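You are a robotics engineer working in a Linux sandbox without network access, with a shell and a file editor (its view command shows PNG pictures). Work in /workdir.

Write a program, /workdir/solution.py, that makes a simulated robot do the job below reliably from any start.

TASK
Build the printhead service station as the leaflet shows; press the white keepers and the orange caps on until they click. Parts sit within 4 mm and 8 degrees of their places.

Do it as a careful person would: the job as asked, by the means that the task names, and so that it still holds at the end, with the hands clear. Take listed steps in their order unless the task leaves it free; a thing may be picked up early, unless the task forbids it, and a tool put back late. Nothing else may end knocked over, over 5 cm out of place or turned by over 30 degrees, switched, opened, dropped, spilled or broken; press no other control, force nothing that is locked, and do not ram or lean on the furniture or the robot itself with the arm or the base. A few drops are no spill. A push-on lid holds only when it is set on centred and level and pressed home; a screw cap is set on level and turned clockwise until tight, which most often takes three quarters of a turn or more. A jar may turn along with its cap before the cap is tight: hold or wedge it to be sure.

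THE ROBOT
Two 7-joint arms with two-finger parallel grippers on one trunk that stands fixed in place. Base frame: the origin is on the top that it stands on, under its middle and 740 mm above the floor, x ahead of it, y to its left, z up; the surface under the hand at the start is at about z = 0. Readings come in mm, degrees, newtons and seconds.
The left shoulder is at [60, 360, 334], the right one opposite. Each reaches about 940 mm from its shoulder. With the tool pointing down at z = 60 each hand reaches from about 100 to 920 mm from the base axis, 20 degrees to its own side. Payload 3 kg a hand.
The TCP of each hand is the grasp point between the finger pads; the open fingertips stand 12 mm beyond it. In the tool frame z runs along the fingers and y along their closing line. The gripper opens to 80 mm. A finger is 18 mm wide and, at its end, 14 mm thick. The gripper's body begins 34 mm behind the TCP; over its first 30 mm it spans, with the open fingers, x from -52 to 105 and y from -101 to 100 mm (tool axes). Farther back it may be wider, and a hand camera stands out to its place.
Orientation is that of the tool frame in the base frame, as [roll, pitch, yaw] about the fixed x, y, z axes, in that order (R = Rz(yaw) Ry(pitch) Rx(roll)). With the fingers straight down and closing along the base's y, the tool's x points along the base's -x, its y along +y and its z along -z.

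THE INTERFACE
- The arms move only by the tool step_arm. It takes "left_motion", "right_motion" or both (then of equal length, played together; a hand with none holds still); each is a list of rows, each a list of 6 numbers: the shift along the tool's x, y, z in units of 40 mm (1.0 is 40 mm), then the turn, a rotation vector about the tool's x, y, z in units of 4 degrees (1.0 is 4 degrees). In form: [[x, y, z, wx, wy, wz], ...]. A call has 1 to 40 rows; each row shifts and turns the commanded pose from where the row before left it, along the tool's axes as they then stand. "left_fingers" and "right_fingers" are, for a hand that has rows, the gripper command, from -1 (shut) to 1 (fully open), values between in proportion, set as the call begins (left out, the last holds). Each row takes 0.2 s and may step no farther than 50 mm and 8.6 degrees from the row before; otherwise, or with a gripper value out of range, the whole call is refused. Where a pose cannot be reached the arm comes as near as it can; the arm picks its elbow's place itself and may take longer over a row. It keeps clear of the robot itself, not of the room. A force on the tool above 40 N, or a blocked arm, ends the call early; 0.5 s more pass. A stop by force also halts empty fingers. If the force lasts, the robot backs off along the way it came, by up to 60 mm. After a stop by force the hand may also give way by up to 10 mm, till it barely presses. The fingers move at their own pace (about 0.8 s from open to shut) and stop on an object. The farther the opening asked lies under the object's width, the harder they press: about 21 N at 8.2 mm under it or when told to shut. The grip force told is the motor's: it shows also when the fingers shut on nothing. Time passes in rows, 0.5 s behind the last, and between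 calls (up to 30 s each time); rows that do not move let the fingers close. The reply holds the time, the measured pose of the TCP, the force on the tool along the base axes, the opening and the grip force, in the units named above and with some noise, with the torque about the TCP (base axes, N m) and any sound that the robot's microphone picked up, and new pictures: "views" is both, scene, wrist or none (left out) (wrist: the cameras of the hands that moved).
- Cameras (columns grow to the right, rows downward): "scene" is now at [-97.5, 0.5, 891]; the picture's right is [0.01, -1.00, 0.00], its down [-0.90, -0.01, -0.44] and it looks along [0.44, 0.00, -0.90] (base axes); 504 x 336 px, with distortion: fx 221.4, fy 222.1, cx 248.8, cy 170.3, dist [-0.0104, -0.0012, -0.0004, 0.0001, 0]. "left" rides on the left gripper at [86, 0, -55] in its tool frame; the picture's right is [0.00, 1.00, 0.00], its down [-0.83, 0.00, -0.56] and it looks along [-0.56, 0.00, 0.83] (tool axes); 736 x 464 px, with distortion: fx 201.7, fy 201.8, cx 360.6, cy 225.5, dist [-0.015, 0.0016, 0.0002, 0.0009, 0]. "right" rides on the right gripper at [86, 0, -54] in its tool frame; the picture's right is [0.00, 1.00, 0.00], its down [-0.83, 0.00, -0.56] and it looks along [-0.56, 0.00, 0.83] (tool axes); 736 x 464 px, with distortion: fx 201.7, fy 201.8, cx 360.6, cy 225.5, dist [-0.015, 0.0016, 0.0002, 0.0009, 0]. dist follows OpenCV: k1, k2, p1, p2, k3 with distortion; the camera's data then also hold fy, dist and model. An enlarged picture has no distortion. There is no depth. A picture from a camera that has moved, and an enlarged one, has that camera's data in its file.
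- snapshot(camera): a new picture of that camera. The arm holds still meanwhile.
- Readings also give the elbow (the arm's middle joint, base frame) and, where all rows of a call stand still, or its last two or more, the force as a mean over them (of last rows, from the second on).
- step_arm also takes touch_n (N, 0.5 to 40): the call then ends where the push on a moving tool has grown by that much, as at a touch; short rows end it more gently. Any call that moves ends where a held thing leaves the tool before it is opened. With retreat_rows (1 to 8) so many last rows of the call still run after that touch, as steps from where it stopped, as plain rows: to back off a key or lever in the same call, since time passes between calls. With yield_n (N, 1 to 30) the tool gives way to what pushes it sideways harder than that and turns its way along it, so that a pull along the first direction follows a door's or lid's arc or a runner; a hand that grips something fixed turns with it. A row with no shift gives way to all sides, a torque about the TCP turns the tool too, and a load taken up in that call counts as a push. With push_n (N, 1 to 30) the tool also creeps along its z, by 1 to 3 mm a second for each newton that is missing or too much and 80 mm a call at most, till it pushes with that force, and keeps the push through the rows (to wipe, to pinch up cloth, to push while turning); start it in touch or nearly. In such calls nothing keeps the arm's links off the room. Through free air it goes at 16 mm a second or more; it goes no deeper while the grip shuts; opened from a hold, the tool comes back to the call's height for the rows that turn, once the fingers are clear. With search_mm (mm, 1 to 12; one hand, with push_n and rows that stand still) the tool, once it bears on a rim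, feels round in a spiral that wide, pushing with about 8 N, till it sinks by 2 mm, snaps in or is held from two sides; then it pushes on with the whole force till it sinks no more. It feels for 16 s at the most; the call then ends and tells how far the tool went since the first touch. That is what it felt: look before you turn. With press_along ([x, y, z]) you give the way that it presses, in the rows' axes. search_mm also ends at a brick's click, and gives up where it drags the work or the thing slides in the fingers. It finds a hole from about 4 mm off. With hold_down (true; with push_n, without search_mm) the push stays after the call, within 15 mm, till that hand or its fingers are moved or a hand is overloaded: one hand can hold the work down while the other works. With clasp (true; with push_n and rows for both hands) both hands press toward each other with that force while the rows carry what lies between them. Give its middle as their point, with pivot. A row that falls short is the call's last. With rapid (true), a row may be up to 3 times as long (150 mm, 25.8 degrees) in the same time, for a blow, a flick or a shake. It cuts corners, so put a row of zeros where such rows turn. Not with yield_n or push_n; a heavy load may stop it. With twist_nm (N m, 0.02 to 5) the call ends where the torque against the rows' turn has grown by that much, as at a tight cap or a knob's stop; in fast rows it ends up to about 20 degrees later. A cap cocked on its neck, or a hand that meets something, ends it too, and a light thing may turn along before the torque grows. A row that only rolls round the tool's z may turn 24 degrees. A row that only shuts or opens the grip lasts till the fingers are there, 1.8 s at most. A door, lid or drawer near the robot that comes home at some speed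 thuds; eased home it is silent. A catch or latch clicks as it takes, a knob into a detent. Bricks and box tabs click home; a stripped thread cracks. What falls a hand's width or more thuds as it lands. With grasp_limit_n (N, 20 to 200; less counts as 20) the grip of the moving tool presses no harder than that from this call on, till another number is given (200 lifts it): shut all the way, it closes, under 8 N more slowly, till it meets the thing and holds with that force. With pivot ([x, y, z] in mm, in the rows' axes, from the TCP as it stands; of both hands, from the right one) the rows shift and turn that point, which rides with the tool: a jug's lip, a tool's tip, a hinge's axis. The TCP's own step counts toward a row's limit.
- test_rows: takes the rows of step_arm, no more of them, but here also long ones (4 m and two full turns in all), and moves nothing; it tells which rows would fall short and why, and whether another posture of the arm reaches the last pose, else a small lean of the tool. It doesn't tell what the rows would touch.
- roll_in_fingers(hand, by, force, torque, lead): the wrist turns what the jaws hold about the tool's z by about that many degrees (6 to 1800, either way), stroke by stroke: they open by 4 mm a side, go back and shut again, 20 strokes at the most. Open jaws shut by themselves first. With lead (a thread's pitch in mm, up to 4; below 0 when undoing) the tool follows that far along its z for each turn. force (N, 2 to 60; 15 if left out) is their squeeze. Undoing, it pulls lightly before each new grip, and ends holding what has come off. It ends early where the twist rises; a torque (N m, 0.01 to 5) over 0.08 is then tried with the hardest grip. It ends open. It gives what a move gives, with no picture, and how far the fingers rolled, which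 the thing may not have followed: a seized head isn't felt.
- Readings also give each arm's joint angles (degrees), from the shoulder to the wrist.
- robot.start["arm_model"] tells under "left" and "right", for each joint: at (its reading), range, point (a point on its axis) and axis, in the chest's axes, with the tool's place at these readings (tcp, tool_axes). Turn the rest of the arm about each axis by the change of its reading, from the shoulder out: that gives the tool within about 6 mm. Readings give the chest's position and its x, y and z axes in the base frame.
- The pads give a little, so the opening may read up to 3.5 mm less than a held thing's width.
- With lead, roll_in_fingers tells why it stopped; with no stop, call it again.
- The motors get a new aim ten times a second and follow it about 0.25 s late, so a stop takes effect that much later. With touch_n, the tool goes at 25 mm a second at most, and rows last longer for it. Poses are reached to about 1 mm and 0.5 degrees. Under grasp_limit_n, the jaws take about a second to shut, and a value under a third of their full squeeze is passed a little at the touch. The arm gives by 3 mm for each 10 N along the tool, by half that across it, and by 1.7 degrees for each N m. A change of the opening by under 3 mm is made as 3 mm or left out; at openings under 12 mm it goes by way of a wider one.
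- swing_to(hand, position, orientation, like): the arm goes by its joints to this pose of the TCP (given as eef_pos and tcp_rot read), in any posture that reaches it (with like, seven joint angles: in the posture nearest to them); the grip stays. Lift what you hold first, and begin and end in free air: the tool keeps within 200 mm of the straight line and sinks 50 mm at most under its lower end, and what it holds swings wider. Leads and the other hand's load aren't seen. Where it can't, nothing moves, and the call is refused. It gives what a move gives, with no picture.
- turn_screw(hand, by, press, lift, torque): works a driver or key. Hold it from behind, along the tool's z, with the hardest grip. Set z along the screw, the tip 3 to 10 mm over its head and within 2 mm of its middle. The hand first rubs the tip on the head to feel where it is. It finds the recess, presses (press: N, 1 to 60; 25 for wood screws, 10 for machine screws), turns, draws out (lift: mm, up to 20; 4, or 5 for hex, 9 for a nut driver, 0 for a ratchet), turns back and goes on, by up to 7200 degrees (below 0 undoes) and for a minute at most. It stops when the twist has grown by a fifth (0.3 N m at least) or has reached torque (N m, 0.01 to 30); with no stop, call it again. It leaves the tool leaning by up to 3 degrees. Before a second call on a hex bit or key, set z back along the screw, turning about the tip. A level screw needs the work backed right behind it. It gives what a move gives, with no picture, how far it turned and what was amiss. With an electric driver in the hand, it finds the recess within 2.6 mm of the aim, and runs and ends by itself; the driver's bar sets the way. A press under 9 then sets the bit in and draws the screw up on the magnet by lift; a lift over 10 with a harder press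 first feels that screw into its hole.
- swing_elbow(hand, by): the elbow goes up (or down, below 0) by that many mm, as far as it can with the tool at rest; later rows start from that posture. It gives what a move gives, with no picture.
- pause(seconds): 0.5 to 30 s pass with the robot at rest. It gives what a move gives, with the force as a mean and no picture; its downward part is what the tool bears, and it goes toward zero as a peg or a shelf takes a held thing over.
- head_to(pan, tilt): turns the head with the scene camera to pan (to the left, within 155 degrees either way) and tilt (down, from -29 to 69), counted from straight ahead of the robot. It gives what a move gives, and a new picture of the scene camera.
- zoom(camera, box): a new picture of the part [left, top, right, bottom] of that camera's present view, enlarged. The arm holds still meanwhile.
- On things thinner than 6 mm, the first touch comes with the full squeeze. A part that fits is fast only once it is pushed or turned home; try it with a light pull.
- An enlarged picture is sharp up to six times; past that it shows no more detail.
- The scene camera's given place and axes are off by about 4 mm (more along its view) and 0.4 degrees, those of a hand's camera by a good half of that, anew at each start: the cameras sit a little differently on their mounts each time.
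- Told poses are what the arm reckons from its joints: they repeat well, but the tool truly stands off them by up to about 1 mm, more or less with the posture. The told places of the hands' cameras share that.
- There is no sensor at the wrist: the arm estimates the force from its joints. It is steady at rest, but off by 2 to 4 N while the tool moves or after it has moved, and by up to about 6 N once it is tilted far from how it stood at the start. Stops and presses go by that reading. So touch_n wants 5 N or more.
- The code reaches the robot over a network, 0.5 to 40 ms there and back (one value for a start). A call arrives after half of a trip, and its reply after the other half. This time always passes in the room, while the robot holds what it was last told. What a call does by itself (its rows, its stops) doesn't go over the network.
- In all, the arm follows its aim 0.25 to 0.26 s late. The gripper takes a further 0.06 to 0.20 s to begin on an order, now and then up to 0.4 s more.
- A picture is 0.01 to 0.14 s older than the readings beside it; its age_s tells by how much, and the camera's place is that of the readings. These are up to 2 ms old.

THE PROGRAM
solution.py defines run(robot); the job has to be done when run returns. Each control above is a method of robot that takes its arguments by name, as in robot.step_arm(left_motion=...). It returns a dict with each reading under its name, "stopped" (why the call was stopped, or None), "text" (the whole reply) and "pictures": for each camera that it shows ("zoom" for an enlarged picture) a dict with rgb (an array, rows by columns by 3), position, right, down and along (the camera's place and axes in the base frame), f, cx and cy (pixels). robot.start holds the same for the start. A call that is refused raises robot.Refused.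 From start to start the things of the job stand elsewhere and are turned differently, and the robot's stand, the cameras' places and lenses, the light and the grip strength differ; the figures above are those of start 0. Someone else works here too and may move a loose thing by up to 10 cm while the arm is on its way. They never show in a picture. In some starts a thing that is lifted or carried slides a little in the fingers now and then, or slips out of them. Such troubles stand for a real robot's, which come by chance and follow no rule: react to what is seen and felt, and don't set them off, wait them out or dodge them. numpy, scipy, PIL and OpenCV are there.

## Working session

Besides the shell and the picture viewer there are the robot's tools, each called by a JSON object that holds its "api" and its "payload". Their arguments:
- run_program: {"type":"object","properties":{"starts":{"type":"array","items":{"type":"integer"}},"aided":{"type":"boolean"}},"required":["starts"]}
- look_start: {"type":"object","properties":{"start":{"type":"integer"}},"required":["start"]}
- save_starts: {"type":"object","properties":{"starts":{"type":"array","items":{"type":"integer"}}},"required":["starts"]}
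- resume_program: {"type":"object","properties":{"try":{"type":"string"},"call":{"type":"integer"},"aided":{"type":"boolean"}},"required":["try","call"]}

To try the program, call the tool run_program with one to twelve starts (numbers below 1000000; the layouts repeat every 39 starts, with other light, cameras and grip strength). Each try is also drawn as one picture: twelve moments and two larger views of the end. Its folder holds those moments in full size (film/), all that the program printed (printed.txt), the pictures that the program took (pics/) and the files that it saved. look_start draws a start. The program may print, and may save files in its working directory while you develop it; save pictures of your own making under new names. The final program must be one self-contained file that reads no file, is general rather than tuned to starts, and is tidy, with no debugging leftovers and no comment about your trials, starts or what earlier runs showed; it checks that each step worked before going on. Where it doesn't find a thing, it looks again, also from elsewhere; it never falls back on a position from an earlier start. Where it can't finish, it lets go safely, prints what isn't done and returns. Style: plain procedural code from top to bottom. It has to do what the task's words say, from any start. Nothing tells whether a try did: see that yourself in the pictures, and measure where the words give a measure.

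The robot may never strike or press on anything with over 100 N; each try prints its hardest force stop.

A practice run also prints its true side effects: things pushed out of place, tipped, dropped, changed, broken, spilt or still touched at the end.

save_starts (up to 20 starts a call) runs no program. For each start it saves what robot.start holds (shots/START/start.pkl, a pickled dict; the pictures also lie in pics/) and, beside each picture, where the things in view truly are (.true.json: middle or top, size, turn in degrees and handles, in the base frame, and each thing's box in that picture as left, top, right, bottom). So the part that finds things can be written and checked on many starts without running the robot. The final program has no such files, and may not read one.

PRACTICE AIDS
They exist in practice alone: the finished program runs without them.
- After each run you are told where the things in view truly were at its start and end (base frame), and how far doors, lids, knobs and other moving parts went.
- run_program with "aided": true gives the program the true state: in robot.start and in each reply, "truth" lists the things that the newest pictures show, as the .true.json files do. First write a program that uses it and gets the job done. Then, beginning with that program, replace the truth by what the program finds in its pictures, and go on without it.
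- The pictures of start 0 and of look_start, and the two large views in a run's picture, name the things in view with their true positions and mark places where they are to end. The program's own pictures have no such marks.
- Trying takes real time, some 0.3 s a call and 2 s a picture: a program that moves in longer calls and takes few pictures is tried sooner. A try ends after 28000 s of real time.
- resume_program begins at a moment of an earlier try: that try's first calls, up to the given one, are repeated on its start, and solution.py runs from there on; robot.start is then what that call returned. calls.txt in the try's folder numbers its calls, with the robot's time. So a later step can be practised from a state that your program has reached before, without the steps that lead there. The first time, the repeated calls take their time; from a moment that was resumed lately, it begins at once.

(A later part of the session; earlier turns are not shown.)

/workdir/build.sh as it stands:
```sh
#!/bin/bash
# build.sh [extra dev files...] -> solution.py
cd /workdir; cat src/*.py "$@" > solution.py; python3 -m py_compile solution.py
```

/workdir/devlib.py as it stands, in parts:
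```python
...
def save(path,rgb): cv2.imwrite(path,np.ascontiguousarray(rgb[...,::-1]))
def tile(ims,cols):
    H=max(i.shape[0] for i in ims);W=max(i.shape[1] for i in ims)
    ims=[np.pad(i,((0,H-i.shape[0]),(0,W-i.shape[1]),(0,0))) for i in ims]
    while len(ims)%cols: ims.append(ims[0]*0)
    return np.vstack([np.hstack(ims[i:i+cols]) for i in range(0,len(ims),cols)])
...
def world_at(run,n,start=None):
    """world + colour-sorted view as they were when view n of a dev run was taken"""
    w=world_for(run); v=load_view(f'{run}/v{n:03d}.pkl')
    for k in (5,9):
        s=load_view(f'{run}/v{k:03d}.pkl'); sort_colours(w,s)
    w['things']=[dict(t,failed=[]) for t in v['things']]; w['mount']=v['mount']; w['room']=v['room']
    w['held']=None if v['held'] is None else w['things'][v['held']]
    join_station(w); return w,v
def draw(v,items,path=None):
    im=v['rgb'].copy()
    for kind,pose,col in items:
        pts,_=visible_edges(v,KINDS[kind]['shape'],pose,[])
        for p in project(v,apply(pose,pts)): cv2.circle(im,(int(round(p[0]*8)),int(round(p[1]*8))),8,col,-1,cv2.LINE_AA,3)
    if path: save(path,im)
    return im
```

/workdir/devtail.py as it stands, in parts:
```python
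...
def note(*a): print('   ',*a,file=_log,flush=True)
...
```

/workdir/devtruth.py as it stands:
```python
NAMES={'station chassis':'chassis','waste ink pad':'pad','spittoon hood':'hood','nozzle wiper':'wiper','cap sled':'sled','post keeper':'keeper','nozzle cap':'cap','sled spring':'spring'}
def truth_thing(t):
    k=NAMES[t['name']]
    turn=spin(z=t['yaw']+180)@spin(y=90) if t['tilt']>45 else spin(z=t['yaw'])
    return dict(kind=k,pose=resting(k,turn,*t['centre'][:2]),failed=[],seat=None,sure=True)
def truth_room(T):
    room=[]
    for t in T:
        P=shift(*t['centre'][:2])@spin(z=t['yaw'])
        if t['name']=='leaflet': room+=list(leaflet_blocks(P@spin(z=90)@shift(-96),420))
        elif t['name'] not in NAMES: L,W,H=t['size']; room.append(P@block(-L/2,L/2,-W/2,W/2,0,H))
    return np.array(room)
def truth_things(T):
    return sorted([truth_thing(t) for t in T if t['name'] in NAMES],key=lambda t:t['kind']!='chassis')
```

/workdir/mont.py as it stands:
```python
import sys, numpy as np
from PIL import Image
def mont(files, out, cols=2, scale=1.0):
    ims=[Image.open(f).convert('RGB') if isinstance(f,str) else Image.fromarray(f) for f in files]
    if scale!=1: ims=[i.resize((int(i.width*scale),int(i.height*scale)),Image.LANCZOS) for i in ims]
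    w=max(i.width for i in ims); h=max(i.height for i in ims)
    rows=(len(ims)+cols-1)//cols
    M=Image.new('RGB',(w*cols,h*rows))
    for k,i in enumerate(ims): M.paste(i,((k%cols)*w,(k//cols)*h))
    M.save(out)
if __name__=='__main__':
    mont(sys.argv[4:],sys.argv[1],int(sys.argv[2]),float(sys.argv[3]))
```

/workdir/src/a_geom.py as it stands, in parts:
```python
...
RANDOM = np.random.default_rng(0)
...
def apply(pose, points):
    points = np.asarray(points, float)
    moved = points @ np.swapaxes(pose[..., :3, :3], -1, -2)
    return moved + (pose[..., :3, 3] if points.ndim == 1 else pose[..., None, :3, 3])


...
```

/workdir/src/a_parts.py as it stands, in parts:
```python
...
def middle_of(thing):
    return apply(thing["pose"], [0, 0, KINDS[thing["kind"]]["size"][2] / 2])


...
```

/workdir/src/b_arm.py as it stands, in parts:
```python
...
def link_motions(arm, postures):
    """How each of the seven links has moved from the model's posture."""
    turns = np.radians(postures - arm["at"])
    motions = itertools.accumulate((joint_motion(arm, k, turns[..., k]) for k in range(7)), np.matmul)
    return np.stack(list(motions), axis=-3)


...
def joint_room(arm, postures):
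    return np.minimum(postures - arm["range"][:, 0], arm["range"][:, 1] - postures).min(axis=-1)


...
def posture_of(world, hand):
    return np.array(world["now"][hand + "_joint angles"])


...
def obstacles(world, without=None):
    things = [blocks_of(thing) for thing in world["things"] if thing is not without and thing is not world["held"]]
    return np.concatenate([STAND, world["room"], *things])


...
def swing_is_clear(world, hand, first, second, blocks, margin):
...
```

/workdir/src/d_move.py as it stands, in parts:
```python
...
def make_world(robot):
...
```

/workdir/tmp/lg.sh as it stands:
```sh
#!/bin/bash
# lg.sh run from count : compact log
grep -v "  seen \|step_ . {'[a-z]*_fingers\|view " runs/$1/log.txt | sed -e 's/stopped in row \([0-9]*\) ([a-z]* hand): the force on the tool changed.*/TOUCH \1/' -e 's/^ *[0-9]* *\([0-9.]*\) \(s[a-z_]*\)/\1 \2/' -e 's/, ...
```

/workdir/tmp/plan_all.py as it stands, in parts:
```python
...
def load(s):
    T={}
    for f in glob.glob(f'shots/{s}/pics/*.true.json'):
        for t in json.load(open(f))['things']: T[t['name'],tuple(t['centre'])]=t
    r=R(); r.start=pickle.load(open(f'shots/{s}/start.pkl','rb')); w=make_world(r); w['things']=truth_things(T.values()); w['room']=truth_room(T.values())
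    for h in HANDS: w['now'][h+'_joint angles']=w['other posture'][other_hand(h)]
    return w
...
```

{"api": "run_program", "payload": {"starts": [13,1], "aided": true}}

```text
start 13: the program ran to its end; ended at 762 s after 507 calls; force stops 0; side effects: none; picture: runs/016_start13/film.png
truly, at the start (base frame, mm): station chassis middle [313.0, -8.0, 21.0], turned -90.0 degrees; waste ink pad middle [322.0, 251.0, 14.0], turned 3.0 degrees; spittoon hood middle [160.0, 193.0, 17.0], turned -149.0 degrees; nozzle wiper middle [295.0, 360.0, 16.0], turned -107.0 degrees; nozzle wiper middle [434.0, -6.0, 16.0], turned 101.0 degrees; sled spring middle [131.0, -52.0, 10.0], turned 25.0 degrees; cap sled middle [458.0, -181.0, 6.0], turned -118.0 degrees; post keeper middle [185.0, -195.0, 7.0], turned 158.0 degrees; post keeper middle [338.0, -306.0, 7.0], turned 109.0 degrees; nozzle cap middle [386.0, -5.0, 7.0], turned 56.0 degrees; nozzle cap middle [231.0, 0.0, 7.0], turned -121.0 degrees; nozzle cap middle [330.0, -208.0, 7.0], turned -175.0 degrees; nozzle cap middle [442.0, -94.0, 7.0], turned -87.0 degrees; leaflet middle [610.0, -25.0, 133.0], turned -90.0 degrees; pack of surface wipes middle [601.0, 395.0, 27.0], turned -83.0 degrees
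truly, at the end (base frame, mm): station chassis middle [312.0, -6.0, 21.0], turned -90.0 degrees; waste ink pad middle [311.0, 80.0, 20.0], turned -90.0 degrees; spittoon hood middle [312.0, 81.0, 23.0], turned -90.0 degrees; nozzle wiper middle [327.0, 30.0, 22.0], turned 90.0 degrees; nozzle wiper middle [296.0, 30.0, 22.0], turned 90.0 degrees; cap sled middle [312.0, -54.0, 32.0], turned -90.0 degrees; post keeper middle [312.0, -102.0, 39.0], turned -179.0 degrees; post keeper middle [312.0, -6.0, 39.0], turned 154.0 degrees; nozzle cap middle [312.0, -82.0, 41.0], turned 90.0 degrees; nozzle cap middle [312.0, -25.0, 41.0], turned 90.0 degrees; nozzle cap middle [312.0, -44.0, 41.0], turned 89.0 degrees; nozzle cap middle [312.0, -63.0, 41.0], turned -90.0 degrees; pack of surface wipes middle [601.0, 395.0, 27.0], turned -83.0 degrees; mug middle [601.0, 785.0, 48.0], turned -125.0 degrees

start 1: the program ran to its end; ended at 816 s after 673 calls; force stops 0; side effects: none; picture: runs/016_start1/film.png
truly, at the start (base frame, mm): station chassis middle [190.0, 44.0, 21.0], turned 88.0 degrees; waste ink pad middle [410.0, 293.0, 14.0], turned -33.0 degrees; spittoon hood middle [292.0, 493.0, 17.0], turned 147.0 degrees; nozzle wiper middle [304.0, 151.0, 16.0], turned 148.0 degrees; nozzle wiper middle [274.0, 260.0, 16.0], turned 113.0 degrees; sled spring middle [431.0, 197.0, 10.0], turned 17.0 degrees; cap sled middle [414.0, -171.0, 6.0], turned 158.0 degrees; post keeper middle [350.0, -21.0, 7.0], turned -82.0 degrees; post keeper middle [339.0, -315.0, 7.0], turned -30.0 degrees; nozzle cap middle [202.0, -199.0, 7.0], turned 84.0 degrees; nozzle cap middle [104.0, -69.0, 7.0], turned -3.0 degrees; nozzle cap middle [334.0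, -77.0, 7.0], turned -26.0 degrees; nozzle cap middle [375.0, 30.0, 7.0], turned -85.0 degrees; leaflet middle [610.0, 125.0, 133.0], turned -90.0 degrees; pack of surface wipes middle [601.0, 545.0, 27.0], turned -83.0 degrees
truly, at the end (base frame, mm): station chassis middle [190.0, 44.0, 21.0], turned 88.0 degrees; waste ink pad middle [187.0, -42.0, 20.0], turned 88.0 degrees; spittoon hood middle [443.0, 50.0, 17.0], turned -4.0 degrees; nozzle wiper middle [304.0, 151.0, 16.0], turned 148.0 degrees; nozzle wiper middle [274.0, 260.0, 16.0], turned 113.0 degrees; sled spring middle [276.0, -93.0, 10.0], turned 34.0 degrees; sled spring middle [431.0, 197.0, 10.0], turned 17.0 degrees; cap sled middle [414.0, -171.0, 6.0], turned 158.0 degrees; post keeper middle [350.0, -21.0, 7.0], turned -82.0 degrees; post keeper middle [339.0, -315.0, 7.0], turned -30.0 degrees; nozzle cap middle [202.0, -199.0, 7.0], turned 84.0 degrees; nozzle cap middle [104.0, -69.0, 7.0], turned -3.0 degrees; nozzle cap middle [334.0, -77.0, 7.0], turned -26.0 degrees; nozzle cap middle [375.0, 30.0, 7.0], turned -85.0 degrees; pack of surface wipes middle [601.0, 545.0, 27.0], turned -83.0 degrees; sticky notes middle [601.0, -715.0, 5.0], turned -102.0 degrees
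Not done: these parts are not in place: hood, spring, spring, wiper, wiper, sled, keeper, keeper, cap, cap, cap, cap
```

```bash
cd /workdir; ls runs/016_start13 | grep -v "^v"; W=110 tmp/lg.sh 016_start1 14 400 | grep -v "step_ . \[\|swing" | head -100
```

```text
calls.txt
film
film.png
log.txt
pics
printed.txt
solution.py
64.4 step_ r {'touch_n': 7} [410.2 292.2 28.8] F [-1.6 0.0 -0.4] w 46.0 
 took [ 0.37 -0.22 1.7 0.14 0.03 0.09] 36.0 26.2
 grip [-0.21 -0.01 0.44 0.03 -0.16 -0.04] 0.46
 grip [-0.41 -0.01 0.58 0.03 -0.25 -0.04] 0.46
 station [-0.14 -0.59 -0.02 0. -0. 0.23] 0.7
 grip [ 0.2 0. -0.16 0.04 0.18 -0.03] 0.49
 grip [ 0.27 0. -0.2 0.04 0.2 -0.03] 0.49
 station [ 0.3 0.2 -0.01 0. 0. -0.11] 0.64
76.2 step_ r {'touch_n': 7} [187.3 -41.6 48.0] F [-1.3 -0.1 0.2] w 26.2 TOUCH 6
 down [ 0.29 -0.32 11.72 0.16 -0.33 -0.15]
78.8 step_ r {'touch_n': 7} [186.7 -40.2 48.1] F [0.0 -0.4 -0.7] w 26.2 TOUCH 3
 down [-0.31 1.08 11.82 -0.22 0.29 0.26]
82.4 step_ r {'touch_n': 7} [187.4 -41.9 36.8] F [-1.3 1.0 -0.6] w 26.2 TOUCH 8
 down [ 0.39 -0.62 0.52 0.27 0.07 -0.15]
 seated [ 0.15 -0.11 0.32 0.2 0.15 -0.12] 0.77
 PLAN hood ('left' True)
103.4 step_ l {'touch_n': 7} [291.6 492.7 29.1] F [1.2 -0.2 1.0] w 58.9 
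 took [-0.28 -0.25 0. 0.14 0.03 -0.24] 49.0 48.4
 PUT BACK
112.9 step_ l {'touch_n': 6} [291.9 492.7 29.0] F [0.1 1.4 1.7] w 48.4 TOUCH 12
 PLAN hood ('left' True)
127.7 step_ l {'touch_n': 7} [292.2 492.7 28.9] F [-0.1 -2.8 0.3] w 75.5 
 took [ 0.07 -0.26 -0.1 0.05 0.08 0.23] 65.0 64.3
 PUT BACK
139.3 step_ l {'touch_n': 6} [525.8 63.1 120.5] F [1.0 -0.2 1.5] w 64.3 left hand out of reach approached as f
 PLAN hood None
 PLAN hood None
 SURVEY
 PLAN hood ('right' True)
186.9 step_ r {'touch_n': 7} [441.2 49.7 28.6] F [-0.4 -0.8 -0.3] w 75.3 
 took [-0.2 0.48 -0.2 -0. 0. -0. ] 65.0 64.3
 grip [ 1.51 -0.03 4.08 0.01 1.14 -0.07] 0.47
 grip [ 1.46 -0.01 4.13 -0.01 1.15 -0.08] 0.47
 station [ 0.36 -0.87 0. 0. 0. 0.01] 0.71
 grip [-0.98 -0.01 2.36 -0.03 0.17 0.05] 0.48
 grip [-0.96 0. 1.1 -0.06 -1.04 0.03] 0.41
 station [-0.2 -0.09 0.05 0.02 0. -0.09] 0.67
197.0 step_ r {'touch_n': 7} [186.9 -42.2 67.9] F [-1.7 -1.1 -0.3] w 64.2 TOUCH 5
 down [-0.05 -0.07 26.86 -0.21 -0.17 -0.02]
199.8 step_ r {'touch_n': 7} [186.7 -41.3 67.5] F [-0.8 -1.0 1.1] w 64.2 TOUCH 4
 down [-0.25 0.83 26.46 0. 0.23 -0.01]
202.6 step_ r {'touch_n': 7} [187.1 -43.3 67.3] F [-1.5 -0.1 2.4] w 64.2 TOUCH 4
 down [ 0.15 -1.17 26.26 0.3 0.11 -0.01]
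205.4 step_ r {'touch_n': 7} [186.2 -41.8 66.4] F [-1.0 -0.5 1.5] w 64.2 TOUCH 4
 down [-0.75 0.33 25.36 -0.21 -0.17 -0.02]
208.2 step_ r {'touch_n': 7} [187.9 -42.2 66.8] F [-1.3 -1.9 0.5] w 64.2 TOUCH 4
 down [ 0.95 -0.07 25.76 -0. 0.13 -0.01]
210.7 step_ r {'touch_n': 7} [186.3 -40.6 67.9] F [-1.6 -0.9 -1.8] w 64.2 TOUCH 2
 down [-0.65 1.53 26.86 0.1 0.12 -0.01]
213.4 step_ r {'touch_n': 7} [187.2 -43.9 67.6] F [-0.5 0.1 -0.1] w 64.2 TOUCH 3
 down [ 0.25 -1.77 26.56 -0.02 -0.37 -0.03]
216.2 step_ r {'touch_n': 7} [188.5 -40.8 67.2] F [-2.3 -0.6 2.4] w 64.2 TOUCH 4
 down [ 1.55 1.33 26.16 0.1 0.12 -0.01]
219.0 step_ r {'touch_n': 7} [186.1 -43.5 67.0] F [-0.1 0.7 1.4] w 64.2 TOUCH 4
 down [-0.85 -1.37 25.96 0.1 0.12 -0.01]
 PUT BACK
227.0 step_ r {'touch_n': 6} [441.5 49.9 38.8] F [0.3 -0.2 -1.3] w 64.2 TOUCH 12
 PLAN hood ('left' True)
243.4 step_ l {'touch_n': 7} [441.5 50.2 29.2] F [1.1 -0.5 1.0] w 75.3 
 took [-0.14 -0.19 0.2 -0.11 -0.2 0.02] 65.0 64.3
 grip [ 0.21 -0.03 0.8 0.09 1.24 -0.15] 0.48
 grip [ 0.22 -0.05 -0.51 0.11 -0.2 -0.14] 0.45
 station [ 0.52 0.54 -0.02 0. 0. -0.21] 0.63
 grip [ 0.02 0.02 0.09 0.04 0.1 -0.07] 0.47
 grip [ 0.01 0.02 0.1 0.03 0.1 -0.07] 0.47
 station [-0.21 -0.14 -0.02 0. 0. -0.04] 0.61
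253.3 step_ l {'touch_n': 7} [187.3 -40.4 63.4] F [1.5 -0.3 1.2] w 64.3 TOUCH 5
 down [ 0.34 0.2 27.51 0.15 -0.07 -0. ]
256.2 step_ l {'touch_n': 7} [186.5 -38.8 62.2] F [0.1 0.8 2.8] w 64.3 TOUCH 4
 down [-0.46 1.8 26.31 -0.24 0.15 -0.01]
259.0 step_ l {'touch_n': 7} [186.8 -42.3 61.5] F [0.1 -0.9 1.2] w 64.3 TOUCH 4
 down [-0.16 -1.7 25.61 0.25 -0.08 -0. ]
261.7 step_ l {'touch_n': 7} [186.1 -40.5 62.5] F [0.1 -0.7 1.8] w 64.3 TOUCH 3
 down [-0.86 0.1 26.61 -0.25 0.05 -0.01]
264.4 step_ l {'touch_n': 7} [188.0 -40.8 62.3] F [0.5 -0.1 2.3] w 64.3 TOUCH 4
 down [ 1.04 -0.2 26.41 0.25 -0.08 -0. ]
267.3 step_ l {'touch_n': 7} [186.1 -38.9 62.0] F [-0.5 0.3 2.1] w 64.3 TOUCH 4
 down [-0.86 1.7 26.11 0.06 0.13 0.09]
270.1 step_ l {'touch_n': 7} [187.9 -42.2 61.8] F [0.3 0.0 2.5] w 64.3 TOUCH 4
 down [ 0.94 -1.6 25.91 0.06 0.13 0.09]
272.8 step_ l {'touch_n': 7} [188.1 -39.6 61.8] F [0.8 -0.2 2.7] w 64.3 TOUCH 4
 down [ 1.14 1. 25.91 -0.07 -0.36 0.11]
275.7 step_ l {'touch_n': 7} [185.6 -41.5 61.7] F [-0.2 -0.2 3.5] w 64.3 TOUCH 4
 down [-1.36 -0.9 25.81 0.06 0.13 -0.41]
 PUT BACK
283.9 step_ l {'touch_n': 6} [442.0 49.9 29.1] F [0.7 -0.3 1.3] w 64.3 TOUCH 12
 PLAN hood ('left' True)
296.6 step_ l {'touch_n': 7} [442.3 50.1 28.9] F [2.2 0.6 0.2] w 59.4 
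 took [ 0.34 -0.27 -0.1 0.1 -0. -0.13] 49.0 48.4
 grip [-0.32 -0.09 -0.8 -0.08 0.42 0.02] 0.43
 grip [-0.3 -0.09 -0.82 -0.09 0.44 0.03] 0.43
 station [-0.31 0.53 -0. 0. -0. 0.14] 0.6
 grip [ 0.41 -0.11 -0.22 -0.12 0.32 -0. ] 0.41
 grip [ 0.44 -0.11 -0.23 -0.13 0.33 -0.01] 0.42
 station [ 0. -0.27 0.02 -0. -0. 0.13] 0.59
307.0 step_ l {'touch_n': 7} [187.3 -40.8 61.3] F [1.6 0.5 2.6] w 48.4 TOUCH 6
 down [ 0.23 0.47 27.62 -0. -0.14 -0.26]
309.9 step_ l {'touch_n': 7} [186.9 -41.4 61.0] F [1.1 1.0 3.0] w 48.4 TOUCH 4
 down [-0.17 -0.13 27.32 -0.11 -0.34 0.24]
312.6 step_ l {'touch_n': 7} [186.8 -42.1 61.5] F [1.3 -0.1 2.0] w 48.4 TOUCH 4
```

```bash
cd /workdir; W=130 tmp/lg.sh 016_start13 14 700 | grep -v "step_ . \[\|swing\|touch_n': 7" | awk '/grip/{n++; if(n%2==0) next} {print}' | tr '\n' '|' | sed 's/| PLAN/\nPLAN/g; s/| INSPECT/\nINSPECT/g; s/ 0\. / 0 /g; s/ -0\. / 0 /g'
```

```text
 took [ 0.26 -0.59 0.1 -0.01 0.2 0.12] 36.0 27.2| grip [ 0.32 0 -0.16 -0.03 0.15 0.02] 0.49| station [ 0.87 -0.15 -0.01 0 0 0.21] 0.74| grip [ 0.17 0 -0.19 0 -0.1 0 ] 0.59| station [ 0.18 -0.04 -0.02 0 0 -0.02] 0.74| down [ 0.54 -0.39 -0.54 -0.26 0.15 -0.02]| seated [-0.59 -0.28 0.63 0.11 0.16 0 ] 0.86
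PLAN hood ('right' True)| took [ 0.06 0.05 0.4 -0.09 -0.05 -0.02] 49.0 48.5| grip [ 0.36 -0.1 -0.37 -0.05 0.19 -0.09] 0.81| station [-0.06 0.16 -0.03 0 -0. -0.1 ] 0.67| grip [ 0.05 -0.03 -0.04 0.02 0.02 0 ] 0.81| station [ 0.38 0.03 0.01 0 0 -0.17] 0.69| down [ 0.38 -0.26 0.21 -0.03 -0.12 0.03]| seated [ 0.3 -0.28 0.48 -0.01 -0.12 -0.04] 0.81
PLAN spring ('right' True)| took [ 0.24 -0.67 0.4 -0.05 0.13 0 ] 12.0 11.8| grip [-1.44 0.03 0.78 0 -1.38 0 ] 0.76| station [ 0.1 0.04 0.02 0 0 -0.01] 0.72| grip [-0.3 0.05 0.14 -0.01 -0.17 0 ] 0.79| station [-0.18 -0.09 0.05 0 0 0.03] 0.77| down [ 0.46 0.22 -0.46 -0.15 0.01 0.18]| seated [ 0.47 -0.67 -0.03 2.03 -0.23 0 ] 0.8
PLAN spring ('right' True)| took [-0.08 -0.18 0.08 -0.25 -0.1 0.02] 12.0 11.8| grip [-2.08 0.02 1.94 0.01 -2.5 0 ] 0.78| station [-0.49 0.03 -0.01 0 0. 0.32] 0.75| grip [-0.64 0.03 0.47 -0.01 0.02 0 ] 0.79| station [-0.15 0.1 -0.02 0.01 0 0.07] 0.72| down [ 0.17 -0.17 34.58 0.22 -0.09 0.05]| down [ 0.07 -0.57 -1.02 -0.33 0.06 0.06]| seated [ 0.52 -0.26 -0.37 -1.18 1.89 0 ] 0.77
PLAN wiper ('right' True)| took [ 0.24 -0.18 0.3 -0.22 -0.04 -0.25] 24.0 23.2| FELL
INSPECT wiper 110
PLAN wiper ('right' True)| took [ 0.45 -0.5 -0.4 -0.1 -0.02 0 ] 24.0 23.2| grip [-0.02 -0.07 -0.13 0.02 0.15 -0.05] 0.71| station [ 1. -0.14 0.01 0 0 -0.25] 0.75| grip [ 0.25 -0.06 -0.17 0.02 -0.01 -0.05] 0.76| station [ 0.12 0.04 0.06 0 0.01 0.03] 0.7| down [ 0.25 -0.39 7.4 0.16 -0.04 -0.07]| down [ 0.05 -0.19 7.3 -0.23 0.17 -0.07]| down [ 0.45 0.41 8.1 0.16 -0.04 -0.07]| down [ 0.05 0.01 7.3 0.16 -0.04 -0.07]| down [-0.55 0.31 7.8 -0.14 0.06 0.33]| down [ 0.55 -0.69 7.5 -0.03 0.06 -0.17]| down [-0.45 0.41 7.9 -0.04 0.06 0.33]| down [-0.65 -0.69 7.3 -0.24 -0.43 -0.17]| down [ 0.25 0.41 8. 0.07 0.26 -0.07]| PUT BACK|231.4 step_ r {'touch_n':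 6} [434.7 -5.3 26.1] F [1.5 0.8 2.0] w 23.2 TOUCH 12
PLAN wiper ('right' True)| took [ 0.08 -0.24 -0.4 0.1 0.02 -0.01] 12.0 11.2| grip [-0.01 -0.08 -0.28 0 0.13 -0.09] 0.77| station [-0.64 -0.45 -0.05 0.01 0 0.12] 0.78| grip [ 0.14 -0.04 -0.15 0.07 0.04 -0.06] 0.76| station [ 0.18 -0.14 0.05 0.02 0.01 -0.01] 0.74| down [-0.12 0.17 0.72 0.03 0.17 -0.12]| seated [-0.08 0.84 0.45 0.15 -0.07 -0.15] 0.79
INSPECT wiper 20
PLAN wiper ('right' False)| took [ 0.08 -0.5 0.35 0.01 0.1 -0.05] 24.0 23.2|290.3 step_ r {'touch_n': 6} [204.4 186.4 27.6] F [1.3 0.7 1.0] w 23.2 TOUCH 12
PLAN wiper ('right' True)| took [ 0.8 -0.03 0.1 -0.22 0.01 0.16] 12.0 11.2| grip [ 0.02 -0.09 -0.17 0.06 -0.3 -0.18] 0.74| station [ 0.21 1.31 0.17 0 0. -0.1 ] 0.73| grip [ 0.41 -0.05 -0.38 0.1 0.2 -0.13] 0.7| station [-0.16 0.31 0.15 0.01 0 -0.12] 0.71| down [ 0.55 0.18 8.15 -0.04 0.01 0.08]| down [ 0.25 -0.62 0.65 -0.04 0.01 0.08]| seated [-0.33 -0.92 0.45 0.11 0.17 0.11] 0.75
PLAN sled ('left' True)| took [ 0.53 0.33 -0.12 -0.09 0.05 0.04] 36.0 34.8| grip [ 0.03 -0.05 0.13 0 -0.18 -0.07] 0.73| station [-0.75 -1.11 -0.01 0 0 -0.1 ] 0.67| grip [-0.1 -0.04 0.05 0.02 -0.09 -0.1 ] 0.73| station [ 0.15 -0.04 -0.02 0 0. 0.14] 0.64| down [-0.15 -0.45 0.02 -0.07 0.04 -0.14]| seated [-0.29 -0.26 0.13 0.1 0.33 -0.31] 0.75
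PLAN keeper ('left' True)| took [-0.31 -0.01 -0.3 0.1 -0.1 0 ] 14.0 13.0| grip [-0.4 -0.03 0.12 -0.02 -0.15 0 ] 0.84| station [-0.21 -0.3 0.02 0 0. -0.16] 0.69| grip [ 0 0 -0.01 0.01 0.02 0 ] 0.84| station [ 0.07 -0.11 0.05 0 0.01 0.12] 0.71| down [ 0.13 0.01 0.29 -0.3 -0.17 -0.27]| seated [-0.33 0.47 0.84 -0.3 -0.23 0 ] 0.8
PLAN keeper ('left' True)| took [-0.02 -0.09 -0.6 0.1 -0.1 0.1 ] 14.0 13.0| grip [-0.46 -0.03 0.23 -0.01 -0.17 0 ] 0.84| station [-0.08 0.31 0 0 0 -0.03] 0.72| grip [-0.08 0 1.47 0.01 -0.07 0 ] 0.82| station [ 0.06 -0.33 -0.05 0.02 0 -0.09] 0.7| down [ 0.49 -0.33 1.5 -0.19 -0.18 -0.05]|398.7 step_ l {'touch_n': 16} [311.9 -104.6 51.2] F [-1.1 -1.0 1.7] w 13.0 heard: snap TOUCH 9| seated [-0.31 0.39 0.35 -0.37 -0.01 0 ] 0.79
INSPECT cap 20
PLAN cap ('left' False)| took [-0.03 -0.21 -0.3 0.14 0.03 0.05] 28.0 26.8|426.9 step_ l {'touch_n': 6} [420.3 182.4 12.8] F [-1.3 -0.3 -0.8] w 26.8 TOUCH 12
PLAN cap ('left' False)| took [ 0.07 0.04 0.25 -0.1 -0.09 0.05] 28.0 26.5|453.0 step_ l {'touch_n': 6} [415.8 186.4 17.8] F [-0.9 -2.4 0.7] w 26.5 
PLAN cap ('left' True)| took [ 0.05 0.2 -0.1 -0.14 0.04 -0.05] 28.0 26.5| grip [-1.25 -0.01 0.53 0.01 -0.35 -0.01] 0.72| station [-0.3 0.05 0.03 0 0 -0.04] 0.74| grip [-0.44 -0.02 0.31 0.03 -0.07 -0.04] 0.69| station [-0.01 0.01 0.04 0 0 0.02] 0.71| down [ 0.08 -0.46 0.15 -0.11 -0.16 0.16]|480.4 step_ l {'touch_n': 16} [311.8 -27.2 50.8] F [-3.0 0.7 2.7] w 27.5 heard: snap TOUCH 9| seated [-0.2 0.7 0.53 -1.07 0.19 -0.06] 0.75
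INSPECT cap 20
PLAN cap ('left' False)| took [-0.09 -0.29 0.35 -0.08 -0.01 -0.02] 28.0 26.5|513.3 step_ l {'touch_n': 6} [416.0 186.3 18.0] F [-1.7 -1.4 -0.3] w 26.5 TOUCH 12
PLAN cap ('left' True)| took [ 0.29 0.11 0.1 0 0. -0.16] 28.0 26.5| grip [-1.14 -0.03 0.41 -0.24 1.46 0.2 ] 0.66| station [-0.13 0.47 0.01 0 -0. 0.03] 0.71| grip [-0.38 0.07 0.43 -0.31 0.55 0.31] 0.73| station [-0.03 0.21 0.03 -0.02 0 0.16] 0.67| down [ 0.31 -0.23 -0.78 -0.29 -0.06 0.23]| seated [ 0.01 1.25 0.68 -1.34 -0.17 -0.95] 0.73
INSPECT cap 20
PLAN cap ('left' False)| took [ 0.38 0.1 -0.4 -0.3 -0.01 0.27] 28.0 26.8|565.0 step_ l {'touch_n': 6} [417.9 180.1 13.0] F [-0.6 -0.8 0.8] w 26.8 
PLAN cap ('right' False)| took [ 0.11 0.12 -0.25 0.09 0.1 -0.06] 28.0 26.5| FELL
INSPECT cap 110
INSPECT cap 20| SURVEY
INSPECT cap 20
PLAN cap ('left' False)| took [ 0.58 -0.24 -0.15 0.13 -0.01 0.01] 28.0 26.5|648.9 step_ l {'touch_n': 6} [416.7 186.0 18.2] F [-1.6 -2.6 0.2] w 26.5 TOUCH 12
PLAN cap ('left' True)| took [ 0.16 -0.33 0.3 -0.1 0.17 0.09] 28.0 26.5| grip [-1.98 -0.03 0.64 0 -0.83 -0.02] 0.74| station [ 0.86 -0.45 0.05 -0.01 0 0. ] 0.71| grip [ 0.13 0.01 -0.03 0.05 0.14 -0.03] 0.72| station [ 0.2 0.14 0.09 -0.01 0 -0.07] 0.65| down [-0.01 -0.07 -0.82 -0.08 0.05 0.25]| seated [-0.41 1.14 0.46 -1.15 0 -0.21] 0.74
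INSPECT cap 20
PLAN cap ('left' False)| took [-0.08 0.12 -0.32 -0.06 -0.08 -0.22] 18.0 16.2|701.9 step_ l {'touch_n': 6} [422.1 180.4 15.1] F [0.6 -1.1 0.1] w 16.2 
PLAN cap ('right' False)| took [ 0.05 0.07 0.45 0.1 0 -0.15] 28.0 26.5|730.6 step_ r {'touch_n': 6} [203.9 186.7 18.0] F [2.1 -0.4 1.9] w 26.5 
PLAN cap ('right' True)| took [ 0.64 -0.39 -0.5 0 -0. -0.2 ] 28.0 26.5| grip [-1.18 -0.05 0.48 -0.03 -0.51 0 ] 0.76| station [-0. 1.34 0.03 0 0 0.27] 0.77| grip [ 0.44 -0.05 -0.34 -0.02 -0.28 -0.02] 0.79| station [ 0.1 0.13 0.01 0 0.01 0 ] 0.75| down [ 0.2 -0.38 0.26 0.29 0.15 -0.07]| seated [ 0.18 -0.93 0.73 0.62 0.11 -0.03] 0.78| END|
```

```bash
cd /workdir; grep -v "  seen " runs/016_start1/log.txt | awk '$2>95 && $2<146 || /PUT|REFUSED/' | cut -c1-260 | head -48; grep -n "view\|grip" runs/016_start1/log.txt | sed -n 20,62p | tr '\n' ' ' | cut -c1-1500
```

```text
  174   95.2 swing l  [413.5, 599.2, 160.6] F [0.1, -0.2, 1.9] w 80.0 [ -9  -4 -29 155 -94  16  -8]
  176   97.3 swing l  [291.4, 492.3, 93.9] F [1.5, -0.9, 1.4] w 80.0 [  10   14  -48  150 -152  -22   -5]
  182  100.3 step_ l {'left_fingers': 0.4750000000000001} [291.5, 492.3, 93.8] F [0.8, -0.3, 0.1] w 58.9 
  183  101.3 step_ l  [291.9, 492.4, 68.4] F [-0.5, 0.0, 0.1] w 58.9 
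  186  103.4 step_ l {'touch_n': 7} [291.6, 492.7, 29.1] F [1.2, -0.2, 1.0] w 58.9 
  188  105.0 step_ l {'left_fingers': -1.0} [291.7, 492.6, 29.0] F [1.0, 0.5, 1.9] w 48.4 
  191  106.5 step_ l  [291.5, 492.7, 93.4] F [0.4, -0.8, -0.2] w 48.4 
REFUSED swing_to it found no way there; nothing moved
REFUSED swing_to it found no way there; nothing moved
REFUSED swing_to it found no way there; nothing moved
REFUSED swing_to it found no way there; nothing moved
REFUSED swing_to it found no way there; nothing moved
    PUT BACK
  196  108.0 step_ l  [291.7, 493.0, 100.0] F [0.0, -1.6, -0.1] w 48.4 
  198  108.8 swing l  [291.5, 492.2, 94.2] F [0.0, -0.8, -0.3] w 48.4 [  12   14  -50  150 -151  -23   -7]
  199  109.6 step_ l  [292.0, 492.4, 74.3] F [0.9, -0.9, -0.3] w 48.4 
  205  112.9 step_ l {'touch_n': 6} [291.9, 492.7, 29.0] F [0.1, 1.4, 1.7] w 48.4  stopped in row 12 (left hand): the force on the tool changed by as much as was asked; the commanded pose now lies on the row's line, as far along as t
  207  114.2 step_ l {'left_fingers': 0.4750000000000001} [291.9, 492.7, 29.0] F [0.1, 0.1, 0.2] w 59.4 
  208  115.7 step_ l  [291.8, 492.7, 94.0] F [0.1, -1.0, 0.5] w 59.4 
  214  120.9 swing l  [292.2, 493.0, 93.8] F [1.4, -1.0, -0.6] w 59.4 [   6   13  -43  150 -156  -22  -92]
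  222  124.6 step_ l {'left_fingers': 0.875} [292.1, 493.1, 93.7] F [1.4, -1.0, -0.6] w 75.5 
  224  125.6 step_ l  [292.4, 493.0, 69.0] F [0.9, -1.0, 0.7] w 75.5 
  226  127.7 step_ l {'touch_n': 7} [292.2, 492.7, 28.9] F [-0.1, -2.8, 0.3] w 75.5 
  228  129.0 step_ l {'left_fingers': -1.0} [292.3, 492.7, 28.9] F [-0.1, -2.8, 0.5] w 64.3 
  230  130.6 step_ l  [292.0, 492.4, 94.4] F [0.8, -1.3, 0.1] w 64.3 
  236  133.3 swing l  [541.4, 222.9, 205.5] F [0.6, 0.3, 0.0] w 64.3 [ 28   5 -26 141 -96 -12 -48]
REFUSED swing_to it found no way there; nothing moved
REFUSED swing_to it found no way there; nothing moved
REFUSED swing_to it found no way there; nothing moved
REFUSED swing_to it found no way there; nothing moved
  242  135.2 swing l  [525.0, 63.2, 265.1] F [1.5, -0.4, 0.2] w 64.3 [ 36   3 -16 140 -72 -13 -31]
REFUSED swing_to it found no way there; nothing moved
    PUT BACK
REFUSED swing_to it found no way there; nothing moved
REFUSED swing_to it found no way there; nothing moved
REFUSED swing_to it found no way there; nothing moved
REFUSED swing_to it found no way there; nothing moved
REFUSED swing_to it found no way there; nothing moved
  251  138.3 step_ l  [525.6, 63.0, 124.8] F [0.7, 0.1, 2.3] w 64.3  left hand out of reach, approached as far as the arm can: row 7 (row 7: joint 6 at its end (1 is at the shoulder); short by 16.0 mm and 0.0 degrees)
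  254  139.3 step_ l {'touch_n': 6} [525.8, 63.1, 120.5] F [1.0, -0.2, 1.5] w 64.3  left hand out of reach, approached as far as the arm can: row 2 (row 2: joint 6 at its end (1 is at the shoulder); short by 3.0 mm and 0.0 degrees)
  255  140.6 step_ l {'left_fingers': 0.875} [525.8, 63.2, 120.5] F [1.0, -0.1, 1.7] w 75.3 
  256  142.2 step_ l  [525.5, 62.5, 185.4] F [0.8, 0.8, 1.7] w 75.3 
    PUT BACK
    PUT BACK
    PUT BACK
    PUT BACK
    PUT BACK
    PUT BACK
87:    view 16 93:    view 17 115:    view 18 144:    view 19 145:    view 20 147:    view 21 148:    view 22 151:    view 23 152:    view 24 154:    view 25 155:    view 26 180:    view 27 189:    view 28 190:    grip [ 1.51 -0.03  4.08  0.01  1.14 -0.07] 0.47 191:    grip [ 1.46 -0.01  4.13 -0.01  1.15 -0.08] 0.47 194:    view 29 195:    grip [-0.98 -0.01  2.36 -0.03  0.17  0.05] 0.48 196:    grip [-0.96  0.    1.1  -0.06 -1.04  0.03] 0.41 244:    view 30 253:    view 31 254:    grip [ 0.21 -0.03  0.8   0.09  1.24 -0.15] 0.48 255:    grip [ 0.22 -0.05 -0.51  0.11 -0.2  -0.14] 0.45 258:    view 32 259:    grip [ 0.02  0.02  0.09  0.04  0.1  -0.07] 0.47 260:    grip [ 0.01  0.02  0.1   0.03  0.1  -0.07] 0.47 307:    view 33 316:    view 34 317:    grip [-0.32 -0.09 -0.8  -0.08  0.42  0.02] 0.43 318:    grip [-0.3  -0.09 -0.82 -0.09  0.44  0.03] 0.43 321:    view 35 322:    grip [ 0.41 -0.11 -0.22 -0.12  0.32 -0.  ] 0.41 323:    grip [ 0.44 -0.11 -0.23 -0.13  0.33 -0.01] 0.42 370:    view 36 379:    view 37 380:    grip [ 0.38 -0.03  1.1   0.08  1.44 -0.13] 0.48 381:    grip [ 0.31 -0.06 -0.29  0.1  -0.17 -0.1 ] 0.45 384:    view 38 385:    grip [-0.01 -0.02  0.05  0.03  0.04 -0.01] 0.47 386:    grip [-0.   -0.02  0.05  0.03  0.05 -0.01] 0.47 433:    view 39 442:    view 40 443:    grip [-0.09 -0.08 -0.89 -0.11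  0.42  0.06] 0.42 444:    grip [-0.03 -0.09 -0.94 -0.14  0.44  0.06] 0.42 
```

```bash
cd /workdir; cat > tmp/t3.py <<'E'
exec(open('/workdir/devlib.py').read())
run='runs/016_start1'; ims=[]
for n in (30,32,33,35):
    w,v=world_at(run,n); t=[t for t in w['things'] if t['kind']=='hood'][0]
    print([ (x['centre'],x['yaw'],x['tilt'],x['size']) for x in v['truth'] if 'hood' in x['name']], middle_of(t), t['pose'][2,:3])
    v['rgb']=(255*(v['rgb']/255.)**0.6).astype(np.uint8)
    ims.append(draw(v,[('hood',t['pose'],(255,0,0))]))
save('tmp/m.png',tile(ims,2))
E
python3 tmp/t3.py
```

```text
[] [441.67  49.84  17.  ] [-0. -0.  1.]
[([188.0, -41.0, 59.0], -92.0, 179, [49.0, 65.0, 34.0])] [187.7  -41.27  57.9 ] [-0.  0.  1.]
[] [442.27  49.88  17.  ] [-0. -0.  1.]
[([187.0, -41.0, 57.0], -92.0, 180, [49.0, 65.0, 34.0])] [187.37 -40.46  57.7 ] [-0.  0.  1.]
```

View /workdir/tmp/m.png

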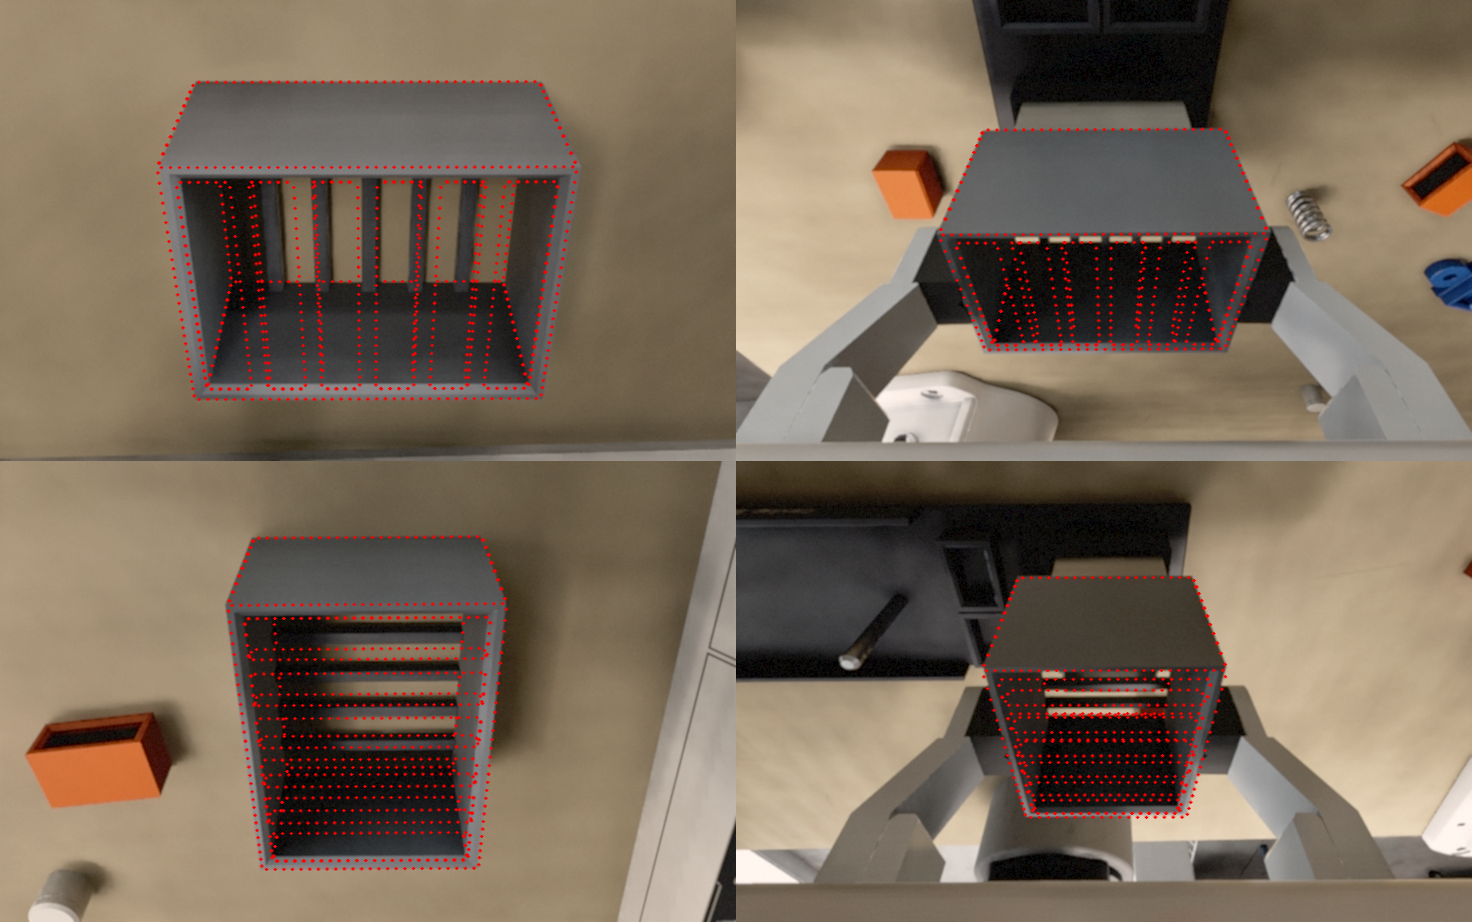

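```bash
cd /workdir; awk '$0 ~ /10[3-9]\.[0-9]/' runs/016_start1/calls.txt | cut -c1-330 | head -12; python3 - <<'E'
import pickle
s=pickle.load(open('/workdir/shots/1/start.pkl','rb')); print(s['arm_model']['left']['range'])
E
```

```text
57 103.4 s step_arm
58 105.0 s step_arm
59 106.5 s step_arm
60 108.0 s step_arm
61 108.8 s swing_to
62 109.6 s step_arm
[[-164.0, 164.0], [-99.0, 99.0], [-164.0, 164.0], [6.0, 174.0], [-164.0, 164.0], [-33.0, 179.0], [-209.0, 119.0]]
```

```bash
cd /workdir; cat > tmp/exp1.py <<'E'

def run(robot):
    robot.start=dict(pickle.load(open('/workdir/shots/1/start.pkl','rb')),**robot.start)
    world=make_world(robot); v=pickle.load(open('/workdir/runs/016_start1/v018.pkl','rb'))
    world['things']=[dict(t,failed=[]) for t in v['things']]; world['room']=v['room']; world['held']=[t for t in world['things'] if t['kind']=='hood'][0]
    hand='left'; arm=world['arms'][hand]; home=posture_of(world,hand); note(home)
    def go(p):
        tool=link_motions(arm,p)[6]@arm['tool']; a=Rotation.from_matrix(tool[:3,:3]).as_euler('xyz',degrees=True)
        try: r=robot.swing_to(hand=hand,position=tool[:3,3].tolist(),orientation=a.tolist(),like=p.tolist()); world['now'].update(r); return True
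        except robot.Refused as e: return False
    k=0
    while k<40:
        cur=posture_of(world,hand); p=home+RANDOM.normal(0,1,7)*[25,15,25,15,50,20,50]*RANDOM.random()*1.6
        if joint_room(arm,p)<3 or not swing_is_clear(world,hand,cur,p,obstacles(world),18) or apply(link_motions(arm,p)[6],arm['tool'][:3,3])[2]<110: continue
        k+=1; way=np.linspace(cur,p,30); pl=apply(link_motions(arm,way)[:,6],arm['tool'][:3,3])
        ok=go(p); note(ok,cur.round().astype(int),p.round().astype(int),'got',(posture_of(world,hand)-p).round().astype(int) if ok else '','stray',np.linalg.norm(pl-np.linspace(pl[0],pl[-1],30),axis=1).max().round(),'sink',(min(pl[0,2],pl[-1,2])-pl[:,2].min()).round())
E
./build.sh devtail.py tmp/exp1.py
```

```text
(no output)
```

{"api": "resume_program", "payload": {"try": "runs/016_start1", "call": 59}}

```text
start 1: the program ran to its end; ended at 147 s after 40 calls; force stops 0; side effects: ss hood is still touched; picture: runs/017_start1/film.png
truly, at the start (base frame, mm): station chassis middle [190.0, 44.0, 21.0], turned 88.0 degrees; waste ink pad middle [410.0, 293.0, 14.0], turned -33.0 degrees; spittoon hood middle [292.0, 493.0, 17.0], turned 147.0 degrees; nozzle wiper middle [304.0, 151.0, 16.0], turned 148.0 degrees; nozzle wiper middle [274.0, 260.0, 16.0], turned 113.0 degrees; sled spring middle [431.0, 197.0, 10.0], turned 17.0 degrees; cap sled middle [414.0, -171.0, 6.0], turned 158.0 degrees; post keeper middle [350.0, -21.0, 7.0], turned -82.0 degrees; post keeper middle [339.0, -315.0, 7.0], turned -30.0 degrees; nozzle cap middle [202.0, -199.0, 7.0], turned 84.0 degrees; nozzle cap middle [104.0, -69.0, 7.0], turned -3.0 degrees; nozzle cap middle [334.0, -77.0, 7.0], turned -26.0 degrees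; nozzle cap middle [375.0, 30.0, 7.0], turned -85.0 degrees; leaflet middle [610.0, 125.0, 133.0], turned -90.0 degrees; pack of surface wipes middle [601.0, 545.0, 27.0], turned -83.0 degrees
truly, at the end (base frame, mm): station chassis middle [190.0, 44.0, 21.0], turned 88.0 degrees; waste ink pad middle [187.0, -41.0, 20.0], turned 88.0 degrees; spittoon hood middle [529.0, 481.0, 175.0], turned -40.0 degrees; nozzle wiper middle [304.0, 151.0, 16.0], turned 148.0 degrees; nozzle wiper middle [274.0, 260.0, 16.0], turned 113.0 degrees; sled spring middle [431.0, 197.0, 10.0], turned 17.0 degrees; cap sled middle [414.0, -171.0, 6.0], turned 158.0 degrees; post keeper middle [350.0, -21.0, 7.0], turned -82.0 degrees; post keeper middle [339.0, -315.0, 7.0], turned -30.0 degrees; nozzle cap middle [202.0, -199.0, 7.0], turned 84.0 degrees; nozzle cap middle [104.0, -69.0, 7.0], turned -3.0 degrees; nozzle cap middle [334.0, -77.0, 7.0], turned -26.0 degrees; nozzle cap middle [375.0, 30.0, 7.0], turned -85.0 degrees; pack of surface wipes middle [601.0, 545.0, 27.0], turned -83.0 degrees; leaflet middle [612.0, 124.0, 133.0], turned -91.0 degrees; sticky notes middle [601.0, -715.0, 5.0], turned -102.0 degrees
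```

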